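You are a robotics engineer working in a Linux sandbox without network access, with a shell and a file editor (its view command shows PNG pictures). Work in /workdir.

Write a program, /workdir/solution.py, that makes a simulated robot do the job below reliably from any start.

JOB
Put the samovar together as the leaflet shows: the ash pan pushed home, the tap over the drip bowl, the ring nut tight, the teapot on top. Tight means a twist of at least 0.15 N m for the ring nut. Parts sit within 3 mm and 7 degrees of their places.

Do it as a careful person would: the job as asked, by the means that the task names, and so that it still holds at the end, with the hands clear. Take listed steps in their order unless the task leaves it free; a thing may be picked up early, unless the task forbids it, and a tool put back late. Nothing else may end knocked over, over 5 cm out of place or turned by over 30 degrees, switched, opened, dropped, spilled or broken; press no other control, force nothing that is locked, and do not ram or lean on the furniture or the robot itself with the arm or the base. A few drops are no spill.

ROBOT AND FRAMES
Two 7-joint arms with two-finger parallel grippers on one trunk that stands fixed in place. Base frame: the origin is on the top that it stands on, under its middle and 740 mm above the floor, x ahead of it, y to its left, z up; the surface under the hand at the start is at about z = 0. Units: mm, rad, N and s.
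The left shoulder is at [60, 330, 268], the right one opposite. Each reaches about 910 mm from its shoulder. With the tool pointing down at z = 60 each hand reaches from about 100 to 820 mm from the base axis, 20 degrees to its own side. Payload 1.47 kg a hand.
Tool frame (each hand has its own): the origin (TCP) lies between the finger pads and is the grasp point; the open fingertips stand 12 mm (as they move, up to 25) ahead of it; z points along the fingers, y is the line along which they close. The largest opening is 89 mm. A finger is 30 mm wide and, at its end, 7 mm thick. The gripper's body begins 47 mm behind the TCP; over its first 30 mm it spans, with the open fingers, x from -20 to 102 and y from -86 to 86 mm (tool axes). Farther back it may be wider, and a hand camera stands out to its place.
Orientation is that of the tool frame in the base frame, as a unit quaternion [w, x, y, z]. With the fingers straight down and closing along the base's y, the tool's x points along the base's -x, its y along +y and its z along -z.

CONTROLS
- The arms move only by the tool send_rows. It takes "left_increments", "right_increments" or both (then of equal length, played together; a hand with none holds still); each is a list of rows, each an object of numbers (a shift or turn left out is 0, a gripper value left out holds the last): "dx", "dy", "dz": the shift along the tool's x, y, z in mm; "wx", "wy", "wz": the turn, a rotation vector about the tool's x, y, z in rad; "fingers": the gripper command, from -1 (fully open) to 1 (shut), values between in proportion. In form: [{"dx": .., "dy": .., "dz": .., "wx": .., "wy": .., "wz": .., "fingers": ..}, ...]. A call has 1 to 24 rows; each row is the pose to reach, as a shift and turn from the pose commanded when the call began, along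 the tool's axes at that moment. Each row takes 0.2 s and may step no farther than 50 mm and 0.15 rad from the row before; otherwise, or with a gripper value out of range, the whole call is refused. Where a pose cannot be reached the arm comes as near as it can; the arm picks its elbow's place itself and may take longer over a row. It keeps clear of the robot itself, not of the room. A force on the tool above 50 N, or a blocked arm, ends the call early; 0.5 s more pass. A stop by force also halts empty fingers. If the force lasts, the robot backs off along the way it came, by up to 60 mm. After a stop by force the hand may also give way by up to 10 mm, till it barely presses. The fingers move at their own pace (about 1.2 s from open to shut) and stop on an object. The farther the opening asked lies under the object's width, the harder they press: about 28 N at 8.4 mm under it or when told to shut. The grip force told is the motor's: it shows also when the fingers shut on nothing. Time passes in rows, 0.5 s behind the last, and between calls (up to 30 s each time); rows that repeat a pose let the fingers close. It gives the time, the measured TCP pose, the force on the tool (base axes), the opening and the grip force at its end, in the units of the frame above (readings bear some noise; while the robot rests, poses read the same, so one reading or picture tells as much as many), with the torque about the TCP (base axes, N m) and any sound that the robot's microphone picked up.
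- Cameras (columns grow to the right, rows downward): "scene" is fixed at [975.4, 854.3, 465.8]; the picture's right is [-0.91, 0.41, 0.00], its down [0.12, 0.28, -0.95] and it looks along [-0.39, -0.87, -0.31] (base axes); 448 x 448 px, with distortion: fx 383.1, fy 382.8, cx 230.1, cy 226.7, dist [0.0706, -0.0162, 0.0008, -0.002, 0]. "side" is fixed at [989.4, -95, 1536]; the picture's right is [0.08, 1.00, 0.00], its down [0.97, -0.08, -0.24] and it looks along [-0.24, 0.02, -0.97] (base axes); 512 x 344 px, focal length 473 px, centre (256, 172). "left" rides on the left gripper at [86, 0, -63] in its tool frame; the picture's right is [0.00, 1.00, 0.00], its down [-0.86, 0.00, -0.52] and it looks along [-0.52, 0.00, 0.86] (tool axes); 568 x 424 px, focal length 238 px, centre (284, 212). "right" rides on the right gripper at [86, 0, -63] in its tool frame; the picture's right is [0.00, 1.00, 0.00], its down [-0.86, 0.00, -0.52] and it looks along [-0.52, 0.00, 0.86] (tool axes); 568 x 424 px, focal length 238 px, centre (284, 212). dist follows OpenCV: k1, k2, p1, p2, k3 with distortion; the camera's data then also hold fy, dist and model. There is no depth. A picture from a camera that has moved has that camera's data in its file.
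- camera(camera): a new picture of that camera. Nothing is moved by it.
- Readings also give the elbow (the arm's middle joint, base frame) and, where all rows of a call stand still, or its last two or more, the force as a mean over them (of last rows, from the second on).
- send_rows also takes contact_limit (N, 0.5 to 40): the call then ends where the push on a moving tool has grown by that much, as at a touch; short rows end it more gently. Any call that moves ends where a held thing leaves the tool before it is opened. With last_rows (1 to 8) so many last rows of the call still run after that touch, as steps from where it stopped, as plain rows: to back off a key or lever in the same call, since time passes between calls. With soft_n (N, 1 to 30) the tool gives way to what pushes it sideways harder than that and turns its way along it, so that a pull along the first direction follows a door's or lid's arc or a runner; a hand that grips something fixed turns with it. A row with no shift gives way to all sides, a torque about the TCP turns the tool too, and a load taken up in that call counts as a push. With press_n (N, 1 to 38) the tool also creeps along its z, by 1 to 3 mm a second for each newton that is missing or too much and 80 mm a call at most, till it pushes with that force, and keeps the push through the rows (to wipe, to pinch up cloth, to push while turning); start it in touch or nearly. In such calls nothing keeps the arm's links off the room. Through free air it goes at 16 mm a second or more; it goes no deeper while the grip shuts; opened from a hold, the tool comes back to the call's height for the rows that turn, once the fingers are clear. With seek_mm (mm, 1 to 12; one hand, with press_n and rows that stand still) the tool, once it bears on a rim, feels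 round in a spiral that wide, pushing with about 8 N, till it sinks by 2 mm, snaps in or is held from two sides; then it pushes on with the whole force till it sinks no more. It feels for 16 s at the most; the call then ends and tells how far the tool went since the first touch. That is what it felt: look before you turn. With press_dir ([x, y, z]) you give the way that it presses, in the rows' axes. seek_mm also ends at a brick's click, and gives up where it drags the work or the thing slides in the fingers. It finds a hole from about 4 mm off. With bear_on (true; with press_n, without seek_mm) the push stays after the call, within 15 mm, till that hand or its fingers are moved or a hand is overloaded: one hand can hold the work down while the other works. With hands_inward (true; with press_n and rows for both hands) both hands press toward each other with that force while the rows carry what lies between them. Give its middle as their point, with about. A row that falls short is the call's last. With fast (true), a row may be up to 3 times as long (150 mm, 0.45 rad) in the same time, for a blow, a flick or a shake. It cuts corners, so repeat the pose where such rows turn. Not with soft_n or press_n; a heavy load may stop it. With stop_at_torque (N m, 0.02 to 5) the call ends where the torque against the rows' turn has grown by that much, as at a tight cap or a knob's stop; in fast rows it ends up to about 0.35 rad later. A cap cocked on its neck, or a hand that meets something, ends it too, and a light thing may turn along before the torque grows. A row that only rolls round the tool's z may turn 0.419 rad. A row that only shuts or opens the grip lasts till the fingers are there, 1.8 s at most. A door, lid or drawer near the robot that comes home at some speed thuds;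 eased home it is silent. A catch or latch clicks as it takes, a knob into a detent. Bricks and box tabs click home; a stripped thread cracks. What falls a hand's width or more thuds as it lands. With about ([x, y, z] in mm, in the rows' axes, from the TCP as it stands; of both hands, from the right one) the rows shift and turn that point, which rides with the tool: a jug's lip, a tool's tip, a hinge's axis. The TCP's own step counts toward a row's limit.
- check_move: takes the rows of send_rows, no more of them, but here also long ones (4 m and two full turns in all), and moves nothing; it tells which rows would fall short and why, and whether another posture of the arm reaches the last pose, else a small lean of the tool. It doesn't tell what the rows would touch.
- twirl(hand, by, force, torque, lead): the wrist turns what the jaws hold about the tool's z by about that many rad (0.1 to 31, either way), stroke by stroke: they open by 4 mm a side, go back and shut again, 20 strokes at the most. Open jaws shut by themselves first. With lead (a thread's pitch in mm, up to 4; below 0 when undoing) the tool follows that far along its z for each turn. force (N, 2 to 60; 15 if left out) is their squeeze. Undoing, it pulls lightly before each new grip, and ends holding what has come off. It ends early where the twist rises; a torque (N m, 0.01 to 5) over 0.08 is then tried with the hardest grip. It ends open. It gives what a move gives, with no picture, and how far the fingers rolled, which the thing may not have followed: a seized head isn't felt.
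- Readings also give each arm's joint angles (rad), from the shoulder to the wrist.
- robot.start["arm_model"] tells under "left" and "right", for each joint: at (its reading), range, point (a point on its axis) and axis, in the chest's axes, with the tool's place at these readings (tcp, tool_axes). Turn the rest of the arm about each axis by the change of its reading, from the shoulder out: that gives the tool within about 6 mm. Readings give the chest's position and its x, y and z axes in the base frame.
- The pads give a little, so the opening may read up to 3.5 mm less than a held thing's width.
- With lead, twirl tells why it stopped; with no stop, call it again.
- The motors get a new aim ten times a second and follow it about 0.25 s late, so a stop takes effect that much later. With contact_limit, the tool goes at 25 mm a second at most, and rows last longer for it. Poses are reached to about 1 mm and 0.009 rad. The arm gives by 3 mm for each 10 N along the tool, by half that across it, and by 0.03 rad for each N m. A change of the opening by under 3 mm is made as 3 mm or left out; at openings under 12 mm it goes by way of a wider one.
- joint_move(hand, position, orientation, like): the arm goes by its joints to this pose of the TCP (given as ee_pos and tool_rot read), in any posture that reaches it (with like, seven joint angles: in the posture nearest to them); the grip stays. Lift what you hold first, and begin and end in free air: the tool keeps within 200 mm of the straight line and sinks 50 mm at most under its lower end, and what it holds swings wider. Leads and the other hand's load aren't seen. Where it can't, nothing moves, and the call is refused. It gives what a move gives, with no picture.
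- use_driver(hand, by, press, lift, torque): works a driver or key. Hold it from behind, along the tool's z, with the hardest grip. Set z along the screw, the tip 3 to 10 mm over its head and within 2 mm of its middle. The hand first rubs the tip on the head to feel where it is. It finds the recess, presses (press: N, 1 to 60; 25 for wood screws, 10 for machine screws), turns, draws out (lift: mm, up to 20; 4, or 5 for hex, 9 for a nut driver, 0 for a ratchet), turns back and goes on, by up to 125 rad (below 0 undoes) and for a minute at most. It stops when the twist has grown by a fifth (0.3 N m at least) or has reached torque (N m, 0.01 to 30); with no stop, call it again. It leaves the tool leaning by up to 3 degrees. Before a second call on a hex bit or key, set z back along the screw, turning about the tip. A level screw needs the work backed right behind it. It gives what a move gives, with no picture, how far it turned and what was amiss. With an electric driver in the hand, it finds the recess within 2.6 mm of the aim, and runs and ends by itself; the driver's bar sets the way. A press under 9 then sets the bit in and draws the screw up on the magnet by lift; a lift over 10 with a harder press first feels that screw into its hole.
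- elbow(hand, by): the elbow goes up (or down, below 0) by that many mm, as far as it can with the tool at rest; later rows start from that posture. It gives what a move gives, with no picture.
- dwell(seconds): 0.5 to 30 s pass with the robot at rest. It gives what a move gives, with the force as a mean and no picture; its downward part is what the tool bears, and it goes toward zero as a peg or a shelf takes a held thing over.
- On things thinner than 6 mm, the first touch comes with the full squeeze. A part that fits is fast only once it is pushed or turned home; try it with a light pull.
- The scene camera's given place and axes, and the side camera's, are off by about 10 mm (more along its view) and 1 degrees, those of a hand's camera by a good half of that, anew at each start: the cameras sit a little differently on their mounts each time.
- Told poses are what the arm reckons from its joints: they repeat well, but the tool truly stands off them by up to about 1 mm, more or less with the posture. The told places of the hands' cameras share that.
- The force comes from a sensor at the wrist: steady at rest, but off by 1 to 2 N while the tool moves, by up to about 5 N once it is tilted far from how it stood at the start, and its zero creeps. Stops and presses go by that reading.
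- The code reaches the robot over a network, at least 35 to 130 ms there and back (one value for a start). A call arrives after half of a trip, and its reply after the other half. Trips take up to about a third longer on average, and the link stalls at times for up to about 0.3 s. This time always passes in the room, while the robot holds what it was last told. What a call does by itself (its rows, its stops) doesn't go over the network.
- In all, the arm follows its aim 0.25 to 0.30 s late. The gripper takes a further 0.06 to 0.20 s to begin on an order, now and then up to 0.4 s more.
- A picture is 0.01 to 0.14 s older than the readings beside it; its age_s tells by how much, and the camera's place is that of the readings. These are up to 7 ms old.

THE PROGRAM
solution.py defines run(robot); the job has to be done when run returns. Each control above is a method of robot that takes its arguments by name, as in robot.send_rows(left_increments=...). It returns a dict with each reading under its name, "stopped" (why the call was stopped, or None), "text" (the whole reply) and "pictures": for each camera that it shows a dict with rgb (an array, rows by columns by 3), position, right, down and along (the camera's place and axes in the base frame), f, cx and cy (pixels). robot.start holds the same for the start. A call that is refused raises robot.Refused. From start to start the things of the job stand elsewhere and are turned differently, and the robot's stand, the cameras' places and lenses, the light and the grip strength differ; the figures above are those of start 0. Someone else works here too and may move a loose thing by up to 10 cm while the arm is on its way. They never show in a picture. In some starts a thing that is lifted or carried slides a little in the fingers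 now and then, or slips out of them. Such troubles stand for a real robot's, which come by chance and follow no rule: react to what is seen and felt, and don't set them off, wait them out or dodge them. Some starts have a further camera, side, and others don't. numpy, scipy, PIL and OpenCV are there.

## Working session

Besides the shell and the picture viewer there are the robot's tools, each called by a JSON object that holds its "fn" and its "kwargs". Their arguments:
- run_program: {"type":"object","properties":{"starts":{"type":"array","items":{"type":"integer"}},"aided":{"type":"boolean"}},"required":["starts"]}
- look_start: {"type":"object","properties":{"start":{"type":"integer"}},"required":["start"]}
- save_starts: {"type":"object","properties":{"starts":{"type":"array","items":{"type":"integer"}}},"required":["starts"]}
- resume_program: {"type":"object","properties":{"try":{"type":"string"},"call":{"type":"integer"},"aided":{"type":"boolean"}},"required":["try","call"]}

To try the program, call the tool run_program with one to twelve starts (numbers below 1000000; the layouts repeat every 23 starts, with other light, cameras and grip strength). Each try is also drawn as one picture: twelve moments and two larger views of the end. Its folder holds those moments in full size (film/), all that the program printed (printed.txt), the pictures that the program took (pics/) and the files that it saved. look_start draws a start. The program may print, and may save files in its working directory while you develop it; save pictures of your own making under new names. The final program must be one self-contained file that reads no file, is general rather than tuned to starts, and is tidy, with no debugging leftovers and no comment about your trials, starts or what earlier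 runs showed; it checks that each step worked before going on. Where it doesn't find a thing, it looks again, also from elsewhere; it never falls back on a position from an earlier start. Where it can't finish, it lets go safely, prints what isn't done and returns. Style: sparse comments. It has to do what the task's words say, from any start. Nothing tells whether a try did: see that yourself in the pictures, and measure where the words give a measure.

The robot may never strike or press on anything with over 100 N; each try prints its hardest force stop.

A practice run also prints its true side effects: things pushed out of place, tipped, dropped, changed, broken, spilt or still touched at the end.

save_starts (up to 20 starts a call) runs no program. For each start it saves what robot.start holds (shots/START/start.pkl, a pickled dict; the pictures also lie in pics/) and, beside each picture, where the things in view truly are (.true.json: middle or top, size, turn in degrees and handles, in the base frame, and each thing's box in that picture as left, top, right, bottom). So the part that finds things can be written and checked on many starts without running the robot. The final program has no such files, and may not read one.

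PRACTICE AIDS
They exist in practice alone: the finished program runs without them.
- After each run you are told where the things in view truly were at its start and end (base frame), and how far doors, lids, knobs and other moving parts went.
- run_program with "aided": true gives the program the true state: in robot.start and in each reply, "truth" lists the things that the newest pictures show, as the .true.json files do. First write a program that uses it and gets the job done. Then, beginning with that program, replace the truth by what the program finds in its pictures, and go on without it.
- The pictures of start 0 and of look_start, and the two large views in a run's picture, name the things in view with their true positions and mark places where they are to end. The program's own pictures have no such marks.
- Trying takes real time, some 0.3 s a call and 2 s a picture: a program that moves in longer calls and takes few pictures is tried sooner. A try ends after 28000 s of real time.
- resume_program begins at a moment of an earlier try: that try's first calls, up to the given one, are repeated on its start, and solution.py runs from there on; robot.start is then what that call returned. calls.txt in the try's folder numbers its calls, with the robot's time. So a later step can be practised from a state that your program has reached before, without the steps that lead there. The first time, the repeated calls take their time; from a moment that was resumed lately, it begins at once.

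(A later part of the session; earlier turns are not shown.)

```bash
cd /workdir; ls; wc -l src/*; cat mk.sh; ls runs | tail -20
```

```text
__pycache__
ba2.py
ba_mounts.pkl
ba_test.py
bm.pkl
bm.py
bm0.py
cal.py
d4
d5
dev.py
devdrop.py
devtail.py
dimfit.py
e1.py
e2.py
ed.py
fing.pkl
fing_fit.py
fs.py
idx.pkl
idx.py
ja.py
kin_test.py
lg.sh
lib0.py
meas.py
mk.sh
mont.py
mt.py
mv.py
o1.txt
o2.txt
offl.py
pics
plan_test.py
pres.py
runs
shapes0.py
shots
show2.py
sl.py
sm.py
solution.py
src
src_v1
start0
t.py
t1.py
t2.py
t3.py
tr.py
truth_all.txt
ts.py
v
vw.py
zoom.py
  163 src/a_kin.py
  192 src/b_geo.py
  227 src/c_parts.py
  135 src/d_see.py
  185 src/e_find.py
  256 src/f_plan.py
  191 src/g_hand.py
  222 src/h_job.py
  410 src/i_job.py
 1981 total
#!/bin/bash
cd /workdir; cat src/[a-z]_*.py "$@" > solution.py; python3 -m py_compile solution.py
010_start2084
010_start2088
010_start2089
010_start2090
010_start2092
011_start2073
012_start2073
013_start2080
014_start2088
015_start3013
015_start3017
015_start3022
016_start4003
016_start4007
016_start4008
016_start4010
016_start4016
016_start4017
016_start4020
016_start4021
```

```bash
cd /workdir; cat src/h_job.py
```

```text
# ---------------------------------------------------------------- the table

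FREE = 10, 10, 10, .3, .3, .3
LEVEL = 5, 5, .7, .003, .003, .1
SLIDING = 20, 20, .5, .002, .002, .1
WIDE, FINE = (5, 3, 2, 1.3, .8), (1.3, .8)
GOOD, SURE, FOUND = .3, .42, .45
TABLE = 100, 870, -770, 770
# camera place (y toward the hand's own side), heading and pitch
OVERVIEW = [((330, 300, 570), 0, 14), ((440, 130, 470), 180, 25), ((440, 420, 500), -150, 35),
            ((600, 490, 420), -70, 25), ((700, 320, 400), 0, 14), ((700, 90, 400), 0, 14), ((540, 260, 420), 0, 27)]


def around(p, x, y):
    return p[0] - x, p[0] + x, p[1] - y, p[1] + y


def best_fit(fits):
    return max(fits, key=lambda found: found[1], default=(None, 0))


class Station:
    """The robot and what it knows of the table: moving about and finding things."""

    def __init__(self, robot):
        self.robot = robot
        self.hands = [Hand(robot, name) for name in HANDS]
        self.base, self.parts = make_parts()
        self.nut = next(part for part in self.parts if part.name == 'ring nut')
        self.board, self.leaflet, self.stand = make_fixtures()
        self.unseen = Part('unseen', Shape(200, air=[box(170, 850, -700, 700, 0, 275)]), margin=0)
        self.unseen.pose, self.doubts = np.eye(4), []
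        self.plan = Planner(self.hands, [self.unseen, self.board, self.leaflet, self.stand, self.base] + self.parts)

    def assembly(self):
        return [self.base] + [part for part in self.parts if part.placed]

    def loose(self):
        return [part for part in self.parts if not part.placed]

    # moving

    def go(self, hand, q):
        path = self.plan.route(hand, q)
        if path is None:
            raise Setback('no clear way for the arm')
        for stop in path:
            start = hand.q
            arrived = hand.jump(stop)
            hand.check_grip()
            if not arrived:
                hand.blocked.append(hand.arm.balls(hand.q)[0])
                hand.jump(start)
                raise Setback('the arm was stopped on its way')

    def go_to(self, hand, T):
        q, ok = hand.arm.solve(T)
        if not ok[0]:
            raise Setback('out of reach')
        self.go(hand, q[0])

    def park(self, hand):
        if hand.from_rest() > 20:
            self.go(hand, hand.rest)

    def use(self, hand):
        self.park(self.hands[hand is self.hands[0]])
        return hand

    def hand_at_work(self):
        return max(self.hands, key=Hand.from_rest)

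    def hand_near(self, p):
        return self.use(min(self.hands, key=lambda hand: norm(hand.arm.shoulder - p)))

    @contextmanager
    def as_if_parked(self):
        actual = [(hand.q, hand.pose) for hand in self.hands]
        for hand in self.hands:
            hand.q, hand.pose = hand.rest, hand.arm.pose(hand.rest)[0]
        try:
            yield
        finally:
            for hand, state in zip(self.hands, actual):
                hand.q, hand.pose = state

    # seeing

    def overview(self, hand):
        """Pictures of the hand's half of the table from high up."""
        side, pictures = np.sign(hand.arm.shoulder[1]), [hand.picture()]
        for (x, y, z), heading, pitch in OVERVIEW:
            R = hand_axes(side * rad(heading), rad(pitch))
            q, ok = hand.arm.solve([frame([x, side * y, z + lift] - R @ MOUNT[:3, 3], R) for lift in (0, 70, 140)])
            ok &= self.plan.room(self.use(hand), q, hand.width, self.plan.known()).min(1) > 5
            if ok.any():
                self.go(hand, q[ok.argmax()])
                pictures.append(hand.picture())
        return pictures

    def views_at(self, hand, target, distance, count, part=None):
        views, eyes = [], []
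        while len(views) < count and len(eyes) < count + 2:
            for more in (0, 60, 130):
                cost, q = self.plan.viewpoint(hand, target, distance + more, part, eyes)
                if cost < 8:
                    break
            if not np.isfinite(cost):
                break
            eyes.append(apply(hand.arm.pose(q)[0], MOUNT[:3, 3]))
            with suppress(Setback):
                self.go(hand, q)
                views.append(hand.look())
        return views

    def views_of(self, part, hand):
        return self.views_at(hand, apply(part.pose, part.sight), 130 + 1.3 * part.shape.radius, 2, part)

    def refit(self, part, views, give=FREE, start=None, **options):
        start = part.pose if start is None else start
        M, match = fit([(part.shape, start)], views, bodies(self.plan.known(part, self.board)), give, **options)
        T = M @ start
        return T @ upright((0, 0, 0), (yaw_of(start) - yaw_of(T)) * (part.turns == ROUND)), match

    def settle(self, part, views, start):
        """The best fit of a loose part near that pose, stood level where it nearly is."""
        T, match = best_fit(self.refit(part, views, start=T) for T in [start] + variants(part, start, self.board))
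        floor = 12 * (T[2, 3] > 6)
        if tilt_of(T) < .07 and abs(T[2, 3] - floor) < 5.5:
            T, match = self.refit(part, views, LEVEL, upright([*T[:2, 3], floor], yaw_of(T)), blurs=FINE)
            T = upright([*T[:2, 3], floor], yaw_of(T))
        elif tilt_of(T) > FALLEN:
            low = apply(T, part.shape.skin)[:, 2].min()
            T = raised(T, np.clip(12 * (low > 6) - low, -3, 3))
        return T, match

    # finding

    def find_fixtures(self, views, tops):
        board, leaflet = self.board, self.leaflet
        ways = [upright((0, 0, 0), rad(yaw)) for yaw in np.arange(-9, 10, 1.5)]
        T, match = best_fit(self.refit(board, views, SLIDING, T, blurs=WIDE[:-1])
                            for _, T in islice(scan(board.shape, ways, tops, (400, 750, -350, 350)), 4))
        if match < .2:
            raise Setback('the board was not found')
        board.pose = upright(T[:3, 3] * [1, 1, 0], yaw_of(T))
        self.stand.pose = board.pose @ frame(self.stand.at)
        for sheet in islice(sloping_sheets(matched_points(views)), 3):
            T, match = best_fit(self.refit(leaflet, views, (8, 8, 5, .03, .03, .03), T, blurs=WIDE[:-1])
                                for T in leaflet_poses(leaflet.shape, *sheet))
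            if match > .35 or len(sheet[0]) > 80:
                leaflet.pose = T
                break

    def rated(self, part, views, tops, area, fallen=False):
        """(rating, pose) at the likeliest places that no other thing takes up."""
        found, others = [], self.plan.known(part, self.board, self.stand)
        for _, T in islice(scan(part.shape, stances(part, fallen), tops, area), 25):
            near = nearest_views(views, apply(T, part.shape.centre), 4)
            if near and not any(overlaps(part, T, other) for other in others):
                T, match = self.settle(part, near, self.refit(part, near, start=T, blurs=(3, 2))[0])
                if -4 < apply(T, part.shape.skin)[:, 2].min() < 20:
                    found.append((match + .3 * colour_match(part.shape, T, near), T))
                if len(found) > 4:
                    break
        return found

    def find(self, parts, views, tops, area):
        """Give the parts the poses that fit best, the big ones first and no two in one place."""
        for part in parts:
            part.pose = None
        big = sorted((part for part in parts if part.shape.radius > 60), key=lambda part: -part.shape.radius)
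        ratings = {}
        for group in [[part] for part in big] + [[part for part in parts if part not in big]]:
            for part, (rating, T) in zip(group, shared_out(group, [self.rated(p, views, tops, area) for p in group])):
                part.pose, ratings[part] = T if rating > FOUND else None, rating
        for part in parts:
            if ratings[part] < .6 and part is not self.base:
                for rating, T in self.rated(part, views, tops, area, fallen=True):
                    if rating > max(ratings[part], FOUND) + .05:
                        part.pose, ratings[part] = T, rating
            part.lost = part.pose is None

    def survey(self):
        """Look over the whole table and find all that is loose; the first time also how the cameras sit."""
        views, first = [], self.board.pose is None
        for hand in self.hands:
            hand.grip(WIDEST)
            self.park(hand)
        for hand in self.hands:
            pictures = self.overview(hand)
            if first:
                hand.mount = camera_mount(pictures)
            views += [hand.view(picture) for picture in pictures]
        self.interpret(views, first)

    def interpret(self, views, first):
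        tops, self.unseen.pose = [TopView(view) for view in views], None
        try:
            if first:
                self.find_fixtures(views, tops)
            missing = [self.base] * (first or self.base.lost) + self.loose()
            self.find(missing, views, tops, around(self.board.pose[:3, 3], 260, 560) if first else TABLE)
        finally:
            self.unseen.pose = np.eye(4) if self.base.pose is None else None

    def search(self, part):
        """Look for a lost part near where it was."""
        if part.pose is not None:
            p = part.centre() * [1, 1, 0] + 30 * UP
            views = self.views_at(self.hand_near(p), p, 260 + part.shape.radius, 3, part)
            self.find([part], views, [TopView(view) for view in views], around(p, 150, 150))

    def inspect(self, part, hand):
        views = self.views_of(part, hand)
        T, match = self.settle(part, views, part.pose)
        if match < SURE:
            raise part.missed('is not where it was')
        part.pose = T
        return views
```

```bash
cd /workdir; cat src/i_job.py
```

```text
# ---------------------------------------------------------------- the job

HELD = 1.2, 1.2, .4, .05, .05, .05
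SLID = 2.5, 2.5, 2.5, .08, .08, .08
STANDING = 3, 3, .3, .002, .002, .01
SEATED = 3, 3, .4, .004, .004, .1
LEVEL_NUDGES = [(x, 0) for x in (0, 1.7, -1.7, 3.2, -3.2, .8, -.8)]
NUDGES = [(0, 0), (1.8, 0), (-1.2, 1.5), (-1, -1.7), (0, 0), (1.2, 2.5), (-3, 0), (1.5, -2.5)]
TRIES = 8
TIGHT = .2


def apart(A, B):
    return norm(A[:3, 3] - B[:3, 3]), norm(turn_of(A[:3, :3] @ B[:3, :3].T))


def levelled(M, p):
    """The level motion that takes the point p across the table as M does."""
    spin = upright((0, 0, 0), yaw_of(M))
    return shifted(spin, (apply(M, p) - apply(spin, p)) * [1, 1, 0])


class Job(Station):
    """Taking, putting and checking the parts."""

    # taking

    def choose(self, part, place, entry):
        with self.as_if_parked():
            choice = self.plan.transfer(part, place, entry)
        if choice is None:
            raise Setback(f'no grip for the {part.name}')
        return choice

    def take(self, part, place, entry):
        """Grasp the part with a grip that suits the place; returns the hand."""
        views = self.inspect(part, self.use(self.choose(part, place, entry)[0]))
        hand, T, grip = self.choose(part, place, entry)
        self.go_to(self.use(hand), backed(T, BACK))
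        hand.grip(part.opening)
        view = hand.look()
        pose, match = self.settle(part, views + [view], part.pose)
        fresh = self.refit(part, [view], (1, 1, 1, .02, .02, .02), pose, blurs=FINE)[1]
        planned, T = T, pose @ inv(part.pose) @ T
        if min(match, fresh) < GOOD or np.any(np.greater(apart(T, planned), (4, .15))):
            raise Setback(f'the {part.name} has moved')
        part.pose = pose
        self.grasp(part, hand, T, grip)
        return hand

    def fetch(self, part, place, entry):
        hand = self.take(part, place, entry)
        for height, pace in (15, 5), (45, 12):
            hand.move(raised(hand.pose, height), pace)
            hand.check_grip()
        self.check_load(hand, hand.look())
        return hand

    def grasp(self, part, hand, T, grip):
        part.tried.append(T[:3, :3])
        if not (hand.move(backed(T, 35), contact_limit=8) and hand.move(T, 5, contact_limit=6)):
            hand.move(backed(T, BACK))
            raise Setback(f'the fingers met something at the {part.name}')
        hand.grip(min(part.widths) - part.squeeze)
        misfit = abs(hand.width + 1.5 - np.array(part.widths))
        grip = upright((0, 0, 0), misfit.argmin() * np.pi / 2) @ grip
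        if misfit.min() > 3.5:
            hand.grip(part.opening)
            hand.move(backed(T, BACK))
            raise Setback(f'the grip missed the {part.name}')
        hand.load, hand.hold, hand.held, hand.bumped = part, hand.width, inv(hand.pose) @ T @ inv(grip), False
        hand.held[1, 3] -= (hand.held @ grip)[1, 3]

    def check_load(self, hand, view):
        """Update how the load sits in the fingers."""
        hand.check_grip()
        part = hand.load
        expected = len(view.outline(part.shape, hand.load_pose())[0]) + 1

        def fitted(start, give=SLID):
            T, match = self.refit(part, [view], give, start, blurs=WIDE)
            return T, match * min(1.15 * len(view.outline(part.shape, T)[0]) / expected, 1)

        T, match = fitted(hand.load_pose(), HELD)
        for _ in range(2):
            slid = best_fit(map(fitted, hand.slides(T)))
            if slid[1] <= 1.135 * match:
                break
            T, match = slid
        if match < .25:
            raise Setback(f'the {part.name} has shifted in the fingers')
        hand.held, part.pose, view.load = inv(hand.pose) @ T, T, [(part.shape, T)]

    # putting

    def carry(self, hand, place, entry):
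        """Bring the load over the start of its way in; returns the pose it is to get."""
        twins, cost = self.plan.puts(hand, hand.load, place, entry, inv(hand.held)[None])
        q, _ = hand.arm.solve(shifted(twins, standoff(entry, HOVER)) @ inv(hand.held))
        cost = cost[:, 0] + .3 * abs(q - hand.q).max(1)
        if not np.isfinite(cost.min()):
            raise Setback(f'the {hand.load.name} cannot be put with this grip')
        self.go(hand, q[cost.argmin()])
        return twins[cost.argmin()]

    def sight(self, part, views, focus):
        """The correction to the pose of the samovar, without the part, that these views give near `focus`."""
        group = [other for other in self.assembly() if other is not part]
        others = [other for other in self.plan.known(self.board, *group) if other is not part or part.placed]
        M, match = fit(bodies(group), views, bodies(others), STANDING, focus=focus)
        if match < .15 and part.shape.radius < 75 + 25 * (part.turns > 1):
            raise self.base.missed('is not where it was')
        return M if match > GOOD else np.eye(4)

    def sight_in(self, hand, goal, entry, views):
        """The goal as the hand's camera sees it, with one more picture."""
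        views.append(hand.look())
        self.check_load(hand, views[-1])
        focus = goal[:3, 3] + entry
        return levelled(self.sight(hand.load, views[-2:], focus), focus) @ goal

    def advance(self, hand, goal, way):
        """Move the load by feel toward the goal, slowly at first; returns how far short it stays."""
        part, level = hand.load, way[2] == 0
        beyond = 0 if part.drop else 3
        for reach, pace, limit in zip((12, np.inf), (1.4, 10), part.push):
            left = hand.load_pose()[:3, 3] - goal[:3, 3]
            step = min(left @ way + beyond, reach) * way + level * (reach > 12) * (left[2] - 1) * UP
            if not hand.bring(shifted(hand.load_pose(), -step), pace, contact_limit=limit, soft_n=1.5):
                break
            if left @ way + beyond <= reach:
                break
        return (hand.load_pose()[:3, 3] - goal[:3, 3]) @ way

    def feed(self, hand, goal, seen, entry, start, views):
        """Put the load in from `start` on its way to the goal; where it sticks, try again beside that."""
        part, way = hand.load, unit(entry)
        for nudge in NUDGES if way[2] else LEVEL_NUDGES:
            hand.bring(shifted(seen, standoff(start, 3) + goal[:3, :2] @ nudge), 4, contact_limit=5)
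            short = self.advance(hand, seen, way)
            if short < part.short:
                hand.let_go()
                return
            start = min(short + 3, norm(entry)) * way
            hand.bring(shifted(hand.load_pose(), (norm(start) + 5 - short) * way), 4, contact_limit=8)
            seen = self.sight_in(hand, goal, entry, views)
        if hand.bring(shifted(hand.load_pose(), entry - start), 10, contact_limit=10):
            hand.bring(shifted(seen, standoff(entry, HOVER)), 8, contact_limit=8)
            raise Setback(f'the {part.name} will not go in')
        hand.let_go()

    @contextmanager
    def placing(self, hand):
        """What leaves the fingers on its way in counts as placed until a look says otherwise."""
        part, part.placed = hand.load, False
        try:
            yield
        except Setback:
            if hand.load:
                raise
        part.count_placed()

    def insert(self, hand):
        place, entry = hand.load.lead_in()
        seen = goal = self.carry(hand, place, entry)
        views = []
        with self.placing(hand):
            for gap in (HOVER, 8):
                hand.bring(shifted(seen, standoff(entry, gap)), 8, contact_limit=8)
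                seen = self.sight_in(hand, goal, entry, views)
            self.feed(hand, goal, seen, entry, entry, views)

    def set_down(self, hand, spot):
        goal = self.carry(hand, raised(spot, 8), 0 * UP)
        with suppress(Setback):
            self.check_load(hand, hand.look())
        if hand.load and hand.bring(goal, 8, contact_limit=6):
            hand.bring(raised(goal, -13), 3, contact_limit=5)
        if hand.load:
            hand.let_go()

    def put_away(self, hand):
        """Get rid of the load: on a free spot if there is one, else on what lies below."""
        part, grip = hand.load, inv(hand.held)[None]
        spots = (T for T in islice(self.plan.free_spots(part, self.board, self.base.pose[:3, 3]), 80)
                 if np.isfinite(self.plan.puts(hand, part, raised(T, 8), 0 * UP, grip)[1]).any())
        for spot in islice(spots, 3):
            with suppress(Setback):
                self.set_down(hand, spot)
            if not hand.load:
                return
        lowest = apply(hand.load_pose(), part.shape.skin)[:, 2].min()
        hand.move(raised(hand.pose, -lowest), 10, contact_limit=5)
        hand.let_go().lost = True

    # checking

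    def shift_samovar(self, M):
        for part in self.assembly():
            part.pose = M @ part.pose

    def own_edges(self, part, views):
        """How clearly those edges of a placed part show that the parts below it don't account for."""
        below, found = bodies(other for other in self.assembly() if other is not part), [0]
        for view in views:
            p, tangent, _ = view.outline(part.shape, part.pose, below)
            behind = [view.outline(*body, below[:k] + below[k + 1:])[0] for k, body in enumerate(below)]
            own = cdist(view.project(p), view.project(np.concatenate(behind))).min(1, initial=np.inf) > 3.5
            found += list(view.edges(p[own], tangent[own], 1.3)[2]) if own.any() else []
        return np.mean(found)

    def measure(self, part):
        """Look at a placed part; tells whether it sits as it should."""
        views, focus = self.views_of(part, self.hand_at_work()), part.centre()
        M = self.sight(part, views, focus)
        self.shift_samovar(M)
        home, entry = part.seated(), part.home()[:3, :3] @ part.entry
        part.pose, match = self.refit(part, views, SEATED, home)
        starts = [home]
        if match < SURE:
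            starts += [shifted(home, s * unit(entry)) for s in np.arange(12, norm(entry) + 9, 12)]
            starts += [shifted(home, entry) @ frame(R=turn(ring_points(.4, 0, a))) for a in np.arange(5) * 1.26]
        T, loose_match = best_fit(self.refit(part, views, FREE, start) for start in starts)
        if loose_match > match + .08 and T[2, 3] > home[2, 3] - 3.5:
            part.pose, match = T, loose_match
        present = match > GOOD and self.own_edges(part, views) > part.plain
        self.shift_samovar(levelled(M, focus) @ inv(M))
        if not present:
            raise part.missed('is not in its place')
        distance, angle = apart(part.pose, part.nearest_home())
        return distance < part.leeway and angle < rad(4.5)

    def adjust(self, part):
        """Take a part that sits badly and put it right."""
        part.suit_grips()
        hand, T, grip = self.choose(part, part.pose, 0 * UP)
        self.go_to(self.use(hand), backed(T, BACK))
        hand.grip(part.opening)
        goal, entry = raised(part.nearest_home(), part.drop), part.lead_in()[1]
        depth = max((part.pose[:3, 3] - goal[:3, 3]) @ unit(entry), 0)
        self.grasp(part, hand, T, grip)
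        with self.placing(hand):
            hand.bring(raised(hand.load_pose(), 2), 2, contact_limit=12)
            self.feed(hand, goal, goal, entry, depth * unit(entry), [])

    def confirm(self, part):
        for _ in range(2):
            if self.measure(part):
                return
            if norm(part.entry) < 60 and apart(part.pose, part.nearest_home())[1] > .3:
                part.placed = False
                raise Setback(f'the {part.name} sits askew')
            (self.tighten if part is self.nut else self.adjust)(part)
        if not self.measure(part):
            if apart(part.pose, part.nearest_home())[0] > 5:
                raise Setback(f'the {part.name} will not sit in its place')
            self.doubts.append(f'the {part.name} sits a little off its place')

    def twirls(self):
        """Tool poses for turning the nut, and their costs (hand, pose)."""
        T = self.nut.home() @ pinches((0, 0, 11), 12, self.nut.width, range(0, 360, 30), [0])
        with self.as_if_parked():
            return T, np.array([self.plan.rate_takes(hand, self.nut, T) for hand in self.hands])

    def tighten(self, nut):
        T, cost = self.twirls()
        if not np.isfinite(cost.min()):
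            raise Setback('the ring nut is out of reach')
        hand, T = self.use(self.hands[cost.min(1).argmin()]), T[cost.min(0).argmin()]
        self.go_to(hand, backed(T, BACK))
        hand.grip(nut.width + 12)
        try:
            view = hand.look()
            nut.pose = raised(nut.home(), 6)
            M = self.sight(nut, [view], nut.centre())
            hand.move(M @ T, 8, contact_limit=6)
            hand.grip(nut.width - 4)
            if abs(hand.width - nut.width + 1) > 2.5:
                raise nut.missed('is not on the chimney')
            if not any(hand.twirl(TIGHT + .05) and hand.resists(nut.width, TIGHT) for _ in range(6)):
                raise Setback('the ring nut will not get tight')
        finally:
            hand.grip(nut.width + 12)
            hand.back_off()
        nut.pose = nut.home()

    # making way

    def set_aside(self, part, wanted):
        """Move the part to a free spot where the test `wanted` passes."""
        with self.as_if_parked():
            takes, pose = [self.plan.takes(hand, part) for hand in self.hands], part.pose
            for spot in islice(self.plan.free_spots(part, self.board, self.base.pose[:3, 3]), 80):
                if self.plan.transfer(part, spot, 0 * UP, takes):
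                    part.pose = spot
                    suits, part.pose = wanted(), pose
                    if suits:
                        break
            else:
                raise Setback(f'no spot for the {part.name}')
        if part.heavy:
            hand = self.take(part, spot, 0 * UP)
            hand.bring(spot, 4, contact_limit=25)
            hand.let_go()
        else:
            hand = self.fetch(part, spot, 0 * UP)
            self.set_down(hand, spot)
        part.tried = []
        self.inspect(part, hand)

    def base_within_reach(self):
        return np.isfinite(self.twirls()[1].min()) and all(self.plan.can_put(p) for p in self.parts if p.on is self.base)

    def make_way(self, part):
        """Move one thing that keeps the part from going straight to its place; tells whether there was one."""
        plan, loose = self.plan, [p for p in self.loose() if p is not part and p.pose is not None]
        with self.as_if_parked():
            if plan.transfer(part, *part.lead_in()):
                return False
            test = next((partial(can, part) for can in (plan.can_put, plan.can_take) if not can(part)), None)
            blockers = test and plan.blockers(test, loose)
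        if test is None:
            self.set_aside(part, lambda: plan.transfer(part, *part.lead_in()))
        elif blockers:
            self.set_aside(blockers[0], partial(plan.without, blockers[1:], test))
        elif len(self.assembly()) == 1 and test.func == plan.can_put:
            self.set_aside(self.base, partial(plan.without, loose, self.base_within_reach))
        else:
            self.inspect(part, self.hand_near(part.centre()))
            raise Setback(f'the {part.name} is out of reach')
        return True

    # the steps

    def locate(self, part, due=False):
        """Find a lost part: near where it was, on the samovar if it is due there, or anywhere."""
        self.search(part)
        if part.lost and due:
            part.pose = part.home()
            part.count_placed()
            with suppress(Setback):
                self.measure(part)
        if part.lost:
            part.pose = None
            self.survey()
        if part.lost:
            raise Setback(f'the {part.name} was not found')

    def recover(self, wanted):
        """Empty the hands and find what has been lost."""
        for hand in self.hands:
            if hand.load:
                self.put_away(hand)
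        if self.base.lost:
            placed = self.assembly()[1:]
            for part in placed:
                part.pose = None
            self.locate(self.base)
            for part in placed:
                part.pose = part.home()
        for part in self.loose():
            if part.lost and (part is wanted or part.pose is not None):
                self.locate(part, part is wanted)

    def mount(self, part):
        self.recover(part)
        for other in self.loose():
            other.suit_grips()
        if not part.placed:
            for _ in range(5):
                if not self.make_way(part):
                    break
            self.insert(self.fetch(part, *part.lead_in()))
        if part is self.nut:
            self.tighten(part)
        self.confirm(part)
        for hand in self.hands:
            hand.blocked.clear()

    def finish(self):
        for hand in self.hands:
            if hand.load:
                self.put_away(hand)
        for hand in self.hands:
            with suppress(Setback):
                self.park(hand)


def persist(step, *args):
    for _ in range(TRIES - 1):
        with suppress(Setback):
            return step(*args)
    return step(*args)


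def run(robot):
    job = Job(robot)
    left = list(job.parts)
    try:
        persist(job.survey)
        while left:
            persist(job.mount, left[0])
            left.pop(0)
    except Setback as setback:
        print(f'Stopped: {setback}. Not done: {", ".join(part.name for part in left)}.')
    job.finish()
    for doubt in job.doubts:
        print(f'In doubt: {doubt}.')
```

```bash
cd /workdir; cat src/c_parts.py src/g_hand.py
```

```text
# ---------------------------------------------------------------- gripper

WIDEST = 88.7
MOUNT = frame([86.35, 0, -63.2], about_y(-.5437) @ about_z(np.pi / 2))


def linkage(width):
    sin = (width / 2 - 8.94) / 55
    return sin, np.sqrt(1 - sin ** 2)


def fingertip(width):
    return 55 * linkage(width)[1] - 30


def gripper_balls(width):
    """The gripper as balls (x, y, z, radius) in the tool frame."""
    (sin, cos), tip = linkage(width), fingertip(width)
    side = [(x, width / 2 + 4, tip - z, 4) for x in (-12, -4, 4, 12) for z in (4, 11, 18)]
    side += [(x, width / 2 + 6.5, tip - z, 6.5) for x in (-10, 0, 10) for z in (26, 36)]
    side += [(x, y + along * sin + out * cos, z + along * cos - out * sin, 9) for x in (-7, 7)
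             for y, z, along, out in ((20, -76, 55, 0), (20, -76, 35, 0), (35, -91, 55, 0), (35, -91, 47, 16),
                                      (35, -91, 28, 14))]
    side += [(0, 10, -67, 21), (0, 31, -67, 21), (0, 22, -95, 31), (0, 16, -125, 37)]
    camera = [(86, 0, -63, 19), (72, 0, -77, 9), (60, 0, -89, 9), (48, 0, -102, 9)]
    return np.r_[side, np.multiply(side, [1, -1, 1, 1]), camera]


def gripper_corners(width):
    """Corner points of the blocks that stand in the hand camera's picture."""
    tip = fingertip(width)
    blocks = [((-15, 18), (0, 8), (-30, 0)), ((-15, 18), (0, 14), (-45, -18)), ((-15, 12), (0, 30), (-70, -42))]
    corners = [np.array(list(product(*block))) + [0, width / 2, tip] for block in blocks]
    body = np.array(list(product((-22, 22), (-55, 55), (-60, -45))), float)
    return corners + [c * [1, -1, 1] for c in corners] + [body]


def pinches(point, depth, width, headings, pitches):
    """Tool poses that take a band of that depth, with the fingers reaching down to `point`."""
    pad = np.array(list(product(np.linspace(-16, 16, 33), [0], fingertip(width) - np.arange(36))))
    poses = []
    for heading, pitch in product(rad(headings), rad(pitches)):
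        R = hand_axes(heading, pitch)
        p = pad @ R.T
        low = p[:, 2].min()
        poses.append(frame(np.subtract(point, [*p[p[:, 2] < low + depth, :2].mean(0), low]), R))
    return poses


# ---------------------------------------------------------------- parts

ROUND = 24
FALLEN = .9
SIDEWAYS = frame(R=[[0, 0, 1], [1, 0, 0], [0, 1, 0]])
PITCHES = (-60, -45, -30, -15, 0, 15, 30, 45, 60)


class Setback(Exception):
    """A step didn't work out."""


class Part:
    """A thing on the table. A loose part belongs `at` a point of the part it goes `on`, coming from `entry`."""

    def __init__(self, name, shape, turns=ROUND, on=None, at=(0, 0, 0), entry=(0, 0, 0), grips=(), width=0, lying=None,
                 gape=22, squeeze=16, margin=4, drop=0, play=(0,), push=(5, 6), short=2.5, leeway=2.8, plain=.5,
                 sight=None, heavy=False):
        self.name, self.shape, self.turns, self.heavy = name, shape, turns, heavy
        self.on, self.at, self.entry = on, np.array(at, float), np.array(entry, float)
        self.holds = ([width], grips, turns, play), lying or ([width], grips, turns, play)
        self.gape, self.squeeze, self.margin, self.drop = gape, squeeze, margin, drop
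        self.push, self.short, self.leeway, self.plain = push, short, leeway, plain
        self.sight = shape.centre if sight is None else sight
        self.pose, self.placed, self.lost, self.tried = None, False, False, []
        cells = np.unique((shape.skin // (4 + shape.radius / 10)).astype(int), axis=0, return_index=True)[1]
        self.balls = np.c_[shape.skin[cells], np.full(len(cells), 2)]
        self.suit_grips()

    def suit_grips(self):
        """Choose the hold for it standing or lying: its widths by quarter turns, grips, turns allowed and play."""
        self.widths, grips, self.spins, play = self.holds[self.pose is not None and bool(tilt_of(self.pose) > FALLEN)]
        self.width, self.grips, self.play = self.widths[0], np.reshape(grips, (-1, 4, 4)), rad(play)
        self.opening = min(self.width + self.gape, WIDEST)

    def awkwardness(self):
        cost = 2.5 * np.arctan2(self.grips[:, 2, 0], -self.grips[:, 2, 2]) ** 2
        # a loop handle wants the whole pad, and the camera a view of the pot
        return 5 * cost + 1.2 * (self.grips[:, 1, 0] > 0) if self.name == 'teapot' else cost

    def twins(self, T, count):
        return np.array([T @ upright((0, 0, 0), 2 * np.pi * k / count) for k in range(count)])

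    def centre(self):
        return apply(self.pose, self.shape.centre)

    def home(self):
        guide = self.on
        while guide.turns > 1:
            guide = guide.on
        return upright(apply(self.on.pose, self.at), yaw_of(guide.pose))

    def seated(self):
        """Its place, turned as it is now."""
        return upright(self.home()[:3, 3], yaw_of(self.pose))

    def nearest_home(self):
        """Its place, turned as little from its present pose as its symmetry allows."""
        if self.turns == ROUND:
            return self.seated()
        return max(self.twins(self.home(), self.turns), key=lambda T: T[:3, 0] @ self.pose[:3, 0])

    def count_placed(self):
        self.pose, self.placed, self.lost = self.seated(), True, False

    def missed(self, how):
        self.placed, self.lost = False, True
        return Setback(f'the {self.name} {how}')

    def lead_in(self):
        """Where the hand lets go of it, and the way from there back to where it is free."""
        home = self.home()
        return raised(home, self.drop), home[:3, :3] @ self.entry - self.drop * UP


def bodies(parts):
    return [(part.shape, part.pose) for part in parts]


def make_base():
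    half = [(-54.5, 58), (-51, 66.5), (-42.5, 70), (56, 70), (132, 41), (140, 29.5)]
    grips = [upright((0, 0, 0), a) @ G for a in np.arange(4) * np.pi / 2 for x in (24, 32)
             for G in pinches((x, 0, 26), 18, 78, [0], (-30, -45, -60))]
    return Part('samovar base', Shape(
        brass=[Prism(half + [(x, -y) for x, y in half[::-1]], 0, 7.5), box(-39, 39, -39, 39, 40.5, 44),
               box(31.5, 35.5, -36, 36, 7.5, 40.5), box(-35.5, -31.5, -36, 36, 7.5, 40.5),
               box(-31.5, 31.5, -36, -33, 7.5, 40.5, False), tube(0, 27, 44, 75, drawn=False),
               tube(0, 35.5, 75, 80), tube(22, 24.5, 7.5, 9.5, x=103.3)],
        copper=[Lathe([(16.5, 80), (19.75, 80), (19.75, 253.7), (16.5, 256.5)])]),
        turns=1, margin=1, sight=(30, 0, 90), heavy=True, width=78, grips=grips)


def make_tank(base):
    bar = [(0, -28.5), (6, -28.5), (8.2, -12), (8.2, 12), (6, 28.5), (0, 28.5)]
    wall = [(22.5, 0), (36, 0), (55, 25), (64, 50), (64, 118), (59.5, 118), (59.5, 50), (52, 26), (37, 9), (22.5, 9)]
    tap = [(0, 9.5), (4.2, 9.5), (5.4, 19.5), (10, 23.7), (10, 47), (7.5, 47), (7.5, 24), (0, 24)]
    stays = [rod((19 * x, 59 * y, 92), (24 * x, 98 * y, 96.5), 3) for x, y in product((-1, 1), repeat=2)]
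    grips = [upright((0, 0, 0), a) @ G for a in np.arange(24) * np.pi / 12
             for G in pinches((61.7, 0, 88), 30, 4.5, (90, -90), (30, 45, 60))]
    return Part('samovar tank', Shape(
        steel=[Lathe(wall)], brass=[Lathe(tap, frame([100, 0, 0])), rod((58, 0, 33.5), (91, 0, 33.5), 4.8), *stays],
        dark=[Lathe(bar, frame([0, y, 96.5]) @ SIDEWAYS) for y in (-98, 98)]),
        turns=1, on=base, at=(0, 0, 88), entry=(0, 0, 168), grips=grips, width=9.5, gape=16, push=(9, 12), short=10)


def make_key(tank):
    head = [(4.5, 27), (11.8, 39.5), (11.8, 42.5), (2.8, 52)]
    edgewise = [frame(R=about_y(-np.pi / 2)) @ G for low in (-4, -2)
                for G in pinches((41, 0, low), 7, 23.6, (0, 180), PITCHES[1:-1])]
    return Part('tap key', Shape(
        brass=[Lathe([(0, 0), (5, 0), (5.5, 24), (7.5, 24), (7.5, 27), (0, 27)])],
        dark=[Prism(head + [(-y, z) for y, z in head[::-1]], -3, 3, SIDEWAYS)]),
        turns=2, on=tank, at=(100.3, 0, 23), entry=(0, 0, 24), drop=6, push=(3, 3.5), short=4,
        play=(0, -15, 15, -30, 30, -45, 45), width=6, grips=pinches((0, 0, 39), 11, 6, [90], PITCHES),
        plain=.35, lying=([23.6, 6], edgewise, ROUND, [0]))


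def make_teapot(crown):
    body = [(0, 0), (30.8, 0), (30.8, 2), (39.3, 14), (46.5, 31), (43, 46), (34.5, 57), (27.3, 64), (27.3, 66),
            (24, 66), (23.5, 62), (38, 48), (43, 31), (38, 17), (26, 5.5), (0, 5.5)]
    loop = [(0, 40, 50.5), (0, 65, 52), (0, 72, 38), (0, 65, 27), (0, 42, 22)]
    return Part('teapot', Shape(china=[
        Lathe(body), rod((0, -42, 25), (0, -60, 40), 7, 5.5), rod((0, -60, 40), (0, -72, 61.5), 5.5, 4),
        *(rod(a, b, 4.5) for a, b in zip(loop, loop[1:]))]),
        turns=1, on=crown, at=(0, 0, 32.5), entry=(0, 0, 7.5), width=9, gape=20, short=4.5, leeway=1.8,
        grips=pinches((0, 66, 25), 30, 9, (90, -90), PITCHES))


def make_parts():
    """The base and the loose parts in the leaflet's order."""
    base = make_base()
    pan = Part('ash pan', Shape(
        black=[box(-28, 28, -32.5, 33, 0, 24)], brass=[box(-33.5, 33.5, 33, 36, 0, 33.5), box(-5, 5, 36, 58, 3, 6)],
        dark=[Lathe([(0, 7), (7.3, 7), (7.3, 27.5), (5, 30), (0, 30)], frame([0, 58.5, 0]))]),
        turns=1, on=base, at=(0, 3.3, 7.5), entry=(0, 65.5, 0), width=14.5, gape=20, push=(2.5, 6),
        grips=pinches((0, 66, 10), 18, 14.5, (90, -90), (-22, -15, -9, -4, 4, 9, 15, 30))
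        + pinches((0, 58.5, 10), 18, 14.5, (75, 90, 105, -75, -90, -105), PITCHES))
    bowl = Part('drip bowl', Shape(copper=[Lathe(
        [(0, 0), (20.5, 0), (20.5, 4.5), (27, 14), (28.9, 32), (25.9, 32), (25.4, 14), (17.3, 4), (0, 4)])]),
        on=base, at=(103.7, 0, 7.5), entry=(0, 0, 3), width=57, grips=pinches((0, 0, 16), 16, 57, [0], PITCHES))
    ring = Part('sealing ring', Shape(rubber=[tube(21.3, 30, 0, 8)]), on=base, at=(0, 0, 80), entry=(0, 0, 176),
                width=60, squeeze=6, drop=135, short=10, grips=pinches((0, 0, 1), 7, 60, [0], PITCHES))
    tank = make_tank(base)
    key = make_key(tank)
    knob = [(0, 10), (7.2, 10), (7.2, 28), (5.5, 29.5), (0, 29.5)]
    lid = Part('tank lid', Shape(
        brass=[Lathe([(57, 0), (59, 0), (59, 5.5), (65, 5.5), (65, 8), (34, 18), (30, 22), (21.5, 22), (21.5, 17),
                      (57, 5)])], dark=[Lathe(knob, frame([0, y, 0])) for y in (-52, 52)]),
        turns=2, on=tank, at=(0, 0, 112.5), entry=(0, 0, 50), width=14.4, gape=14, short=4,
        grips=pinches((0, 52, 19), 10, 14.4, (0, 180), PITCHES))
    nut = Part('ring nut', Shape(copper=[tube(20.8, 27.8, 0, 18)]), on=base, at=(0, 0, 222), entry=(0, 0, 34),
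               width=55.5, short=16, grips=pinches((0, 0, 5), 13, 55.5, [0], PITCHES))
    crown = Part('crown', Shape(brass=[Lathe(
        [(22.2, 0), (24.8, 0), (24.8, 21), (37, 32.5), (37.8, 40), (35, 40), (33.3, 32.5), (24.3, 32.5), (22.2, 24)])]),
        on=base, at=(0, 0, 240), entry=(0, 0, 16), width=75.5, short=6,
        grips=pinches((0, 0, 24), 16, 75.5, [0], PITCHES))
    teapot = make_teapot(crown)
    infuser = Part('infuser', Shape(steel=[Lathe(
        [(0, 0), (19.5, 0), (22, 36), (27, 36), (27, 46), (22.5, 46), (18.8, 1.5), (0, 1.5)])]),
        on=teapot, at=(0, 0, 30.5), entry=(0, 0, 36), width=54, short=6, plain=.38,
        grips=pinches((0, 0, 37), 9, 54, [0], PITCHES))
    cap = Part('teapot lid', Shape(
        china=[Lathe([(0, 0), (20, 0), (20, 7), (26.8, 7), (26.8, 10), (18, 17), (5, 23), (0, 23)])],
        brass=[Lathe([(0, 23), (3, 23), (3, 25), (7, 30), (7, 37), (1.5, 43), (0, 43)])]),
        on=infuser, at=(0, 0, 39.5), entry=(0, 0, 7), width=14, short=4.5, plain=.25,
        grips=pinches((0, 0, 25), 12, 14, [0], PITCHES))
    return base, [pan, bowl, ring, tank, key, lid, nut, crown, teapot, infuser, cap]


def make_fixtures():
    board = Part('board', Shape(25, wood=[box(-165, 165, -430, 430, 0, 12)]), turns=2, margin=0)
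    edgewise = upright((0, 0, 0), -np.pi / 2) @ SIDEWAYS
    leaflet = Part('leaflet', Shape(25, china=[Prism([(-96, 0), (96, 0), (-55, 265)], -210, 210, edgewise)]),
                   turns=1, margin=12)
    stand = Part('key stand', Shape(wood=[tube(5.5, 12, 0, 16)]), at=(108, -222, 12))
    return board, leaflet, stand


# ---------------------------------------------------------------- hands

# edges of one open finger in the tool frame: from, to, samples, dark side
FINGER_EDGES = [((-13.3, -44.35, 3.9), (-13.3, -44.35, -23.2), 14, 1),
                ((3.1, -44.35, 9.85), (-12.8, -44.35, 9.85), 8, 1),
                ((16.23, -48.8, 9.68), (16.23, -47.2, 9.68), 3, 1),
                ((17.22, -50.89, 8.75), (17.22, -51.1, -4.9), 5, -1),
                ((9.63, -57.62, -9.65), (9.52, -57.81, -26.05), 9, -1),
                ((9.61, -63.87, -35.18), (10.31, -73.06, -45.17), 10, -1)]


def camera_mount(pictures):
    """The hand camera's true pose on the gripper, from pictures of the open fingers."""
    edges = [(np.add(a, t * np.subtract(b, a)) * [1, m, 1], np.subtract(b, a) * [1, m, 1] / 100, dark * m)
             for a, b, count, dark in FINGER_EDGES for m in (1, -1) for t in spread(count, 1)]
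    p, tangent, dark = map(np.array, zip(*edges))
    focal, middle = pictures[0]['f'], np.array([pictures[0]['cx'], pictures[0]['cy']]) - .5
    greys = [blur(picture['rgb'].astype(np.float32).mean(2), .6) for picture in pictures]
    shade = blur(np.median(greys, 0), 1.5)

    def mount(x):
        return MOUNT @ frame(x[:3], turn(x[3:6] / 100))

    def project(x, points):
        c = apply(inv(mount(x)), points)
        return c[:, :2] / c[:, 2:] * focal + middle

    def outward(x):
        u = project(x, p)
        return u, across(u, project(x, p + tangent)) * dark[:, None]

    def stands_out(x):
        u, n = outward(x)
        inner, outer = sample(shade, u - 3 * n), sample(shade, u + 3 * n)
        return np.mean((outer - inner) / (outer + inner + 10) * (outer > 0))

    x = max(np.random.default_rng(0).normal(size=(2000, 7)) * [4.5, 4.5, 5.5, .3, .3, .3, 0], key=stands_out)
    for reach in (10, 6, 4, 2.5, 2):
        u, n = outward(x)
        offset, i, seen = np.arange(-reach - 1, reach + 1.1, .5), np.arange(len(u)), []
        for grey in greys:
            profile = sample(grey, u[:, None] + offset[:, None] * n[:, None])
            rise = profile[:, 2:] - profile[:, :-2]
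            k = (rise * np.exp(-(profile[:, :-2] - 90).clip(0) / 30))[:, 1:-1].argmax(1) + 1
            k = (k + (rise[i, k + 1] > rise[i, k])).clip(1, rise.shape[1] - 2)
            a, b, c = rise[i, k - 1], rise[i, k], rise[i, k + 1]
            peak = offset[k + 1] + .25 * ((c - a) / np.maximum(2 * b - a - c, 1e-3)).clip(-2, 2)
            sure = (b > 8) & (b >= a) & (b >= c) & (u[:, 1] < len(grey) - 4)
            seen.append((p[sure], (u + n * peak[:, None])[sure], n[sure]))
        points, pixels, normals = map(np.concatenate, zip(*seen))
        x = least_squares(lambda x: np.r_[((project(x, points) - pixels) * normals).sum(1) + x[6],
                                          x * [.05, .05, .05, .5, .5, .5, 3]],
                          x, loss='soft_l1' if reach > 3 else 'cauchy', f_scale=reach / 8).x
    return mount(x)


def tool_pose(picture):
    u, _, v = np.linalg.svd(np.transpose([picture['right'], picture['down'], picture['along']]))
    return frame(picture['position'], u @ v) @ inv(MOUNT)


class Hand:
    """One arm with its gripper and camera. `load` is the part it holds, `held` that part's pose in the tool."""

    def __init__(self, robot, name):
        self.robot, self.name = robot, name
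        chest = frame(robot.start['chest position'], np.transpose(robot.start['chest axes']))
        self.arm = Arm(robot.start['arm_model'][name], chest)
        self.mount, self.offsets = MOUNT, []
        self.load, self.held, self.hold, self.bumped = None, None, 0, False
        spot = self.arm.shoulder + [250, np.copysign(130, self.arm.shoulder[1]), 250]
        self.rest, self.blocked = self.arm.solve(frame(spot, hand_axes(0, 0)))[0][0], []
        self.read(robot.start)
        self.aim = self.pose[:3, :3]

    def read(self, reply):
        w, x, y, z = reply[self.name + '_tool_rot']
        self.pose = frame(reply[self.name + '_ee_pos'], Rotation.from_quat([x, y, z, w]).as_matrix())
        self.q, self.force = np.array(reply[self.name + '_joint angles']), np.array(reply[self.name + '_force'])
        self.width = min(max(reply[self.name + '_width'], 0), WIDEST)
        return reply

    def rows(self, rows, **options):
        return self.read(self.robot.send_rows(**{self.name + '_increments': rows}, **options))

    def move(self, T, pace=20, **options):
        """Go straight to the pose; tells whether it got there unstopped."""
        shift = self.aim.T @ (T[:3, 3] - self.pose[:3, 3])
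        twist = self.aim.T @ turn_of(T[:3, :3] @ self.pose[:3, :3].T)
        count = int(min(max(norm(shift) / pace, norm(twist) / .08), 22)) + 1
        keys = 'dx', 'dy', 'dz', 'wx', 'wy', 'wz'
        rows = [dict(zip(keys, (np.r_[shift, twist] * (k + 1) / count).tolist())) for k in range(count)]
        stopped = self.rows(rows + rows[-1:], **options)['stopped']
        self.aim = self.aim @ turn(twist)
        if stopped or norm(turn_of(self.aim.T @ self.pose[:3, :3])) > .03:
            self.aim = self.pose[:3, :3]
        return not stopped

    def bring(self, T, pace, **options):
        """Move the load straight to the pose; tells whether it got there unstopped."""
        arrived = self.move(T @ inv(self.held), pace, **options)
        self.bumped |= not arrived
        self.check_grip()
        return arrived

    def load_pose(self):
        return self.pose @ self.held

    def slides(self, T):
        """Poses that the load may have taken from T by swinging or sliding between the pads."""
        p, tip = apply(inv(self.pose) @ T, self.load.shape.skin), fingertip(self.width)
        off = norm(p - np.c_[p[:, 0].clip(-14, 14), np.sign(p[:, 1]) * self.width / 2, p[:, 2].clip(tip - 30, tip)],
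                   axis=1)
        pinch = apply(self.pose, p[off < off.min() + 2].mean(0) * [1, 0, 1])
        droop = np.cross(UP, apply(T, self.load.shape.centre) - pinch)
        swings = [0 * UP] + [angle * unit(droop) for angle in (.15, .3, .48) if norm(droop) > 20]
        moves = list(product(swings, (0, 6, 13)))[1:]
        if self.load.shape.radius > 100:
            moves += [(angle * self.pose[:3, 1] + sag * unit(droop), 3)
                      for angle, sag in product((-.45, -.3, -.15, .15, .3, .45), (0, .1))]
        elif self.bumped:
            moves += [(angle * self.pose[:3, 1], 0) for angle in (-.65, -.42, -.2, .2, .42, .65)]
            moves += [(angle * T[:3, 2], 0) for angle in (-.2, .2) if self.load.turns < ROUND]
        return [frame(pinch - sunk * UP, turn(swing)) @ frame(-pinch) @ T for swing, sunk in moves]

    def from_rest(self):
        return norm((self.pose - self.arm.pose(self.rest)[0])[:3, 3])

    def jump(self, q):
        """Go to the posture by a straight move of the joints; tells whether it got there unstopped."""
        T = self.arm.pose(q)[0]
        x, y, z, w = Rotation.from_matrix(T[:3, :3]).as_quat().tolist()
        try:
            reply = self.read(self.robot.joint_move(hand=self.name, position=T[:3, 3].tolist(),
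                                                    orientation=[w, x, y, z], like=q.tolist()))
        except self.robot.Refused:
            steps = np.linspace(self.q, q, int(4 * abs(q - self.q).max()) + 3)[1:]
            return all(self.move(step, 35) for step in self.arm.pose(steps))
        self.aim = self.pose[:3, :3] if reply['stopped'] else T[:3, :3]
        return not reply['stopped']

    def grip(self, width):
        self.rows([{'fingers': float(np.clip(1 - 2 * width / WIDEST, -1, 1))}] * 2)

    def twirl(self, torque):
        """Screw on what is between the fingers; tells whether it came to a stop."""
        reply = self.read(self.robot.twirl(hand=self.name, by=12, force=20, torque=torque, lead=3))
        self.aim = self.pose[:3, :3]
        return 'twist' in (reply['stopped'] or '')

    def resists(self, width, torque):
        """Whether what is between the fingers withstands that twist."""
        self.grip(width - 10)
        reply = self.rows([{'wz': .02 * k} for k in range(1, 13)], stop_at_torque=torque)
        self.grip(width + 8)
        self.aim = self.pose[:3, :3]
        return 'torque' in (reply['stopped'] or '')

    def check_grip(self):
        if self.load and self.width < self.hold - 3:
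            raise self.let_go().missed('slipped out')

    def let_go(self):
        part, self.load = self.load, None
        part.pose = self.load_pose()
        self.grip(part.width + 10)
        self.back_off()
        return part

    def back_off(self):
        self.move(backed(self.pose, 25), 8)
        self.move(backed(self.pose, BACK - 25))

    def picture(self):
        picture = self.robot.camera(camera=self.name)['pictures'][self.name]
        self.offsets.append(apply(inv(tool_pose(picture)), self.pose[:3, 3]))
        self.pose = self.pose_in(picture)
        return picture

    def pose_in(self, picture):
        """The tool's pose by the picture's data, less their steady offset from the arm's readings."""
        return tool_pose(picture) @ frame(np.median(self.offsets, 0))

    def view(self, picture):
        pose = self.pose_in(picture)
        return View(picture, pose @ self.mount, [apply(pose, c) for c in gripper_corners(self.width)])

    def look(self):
        return self.view(self.picture())
```

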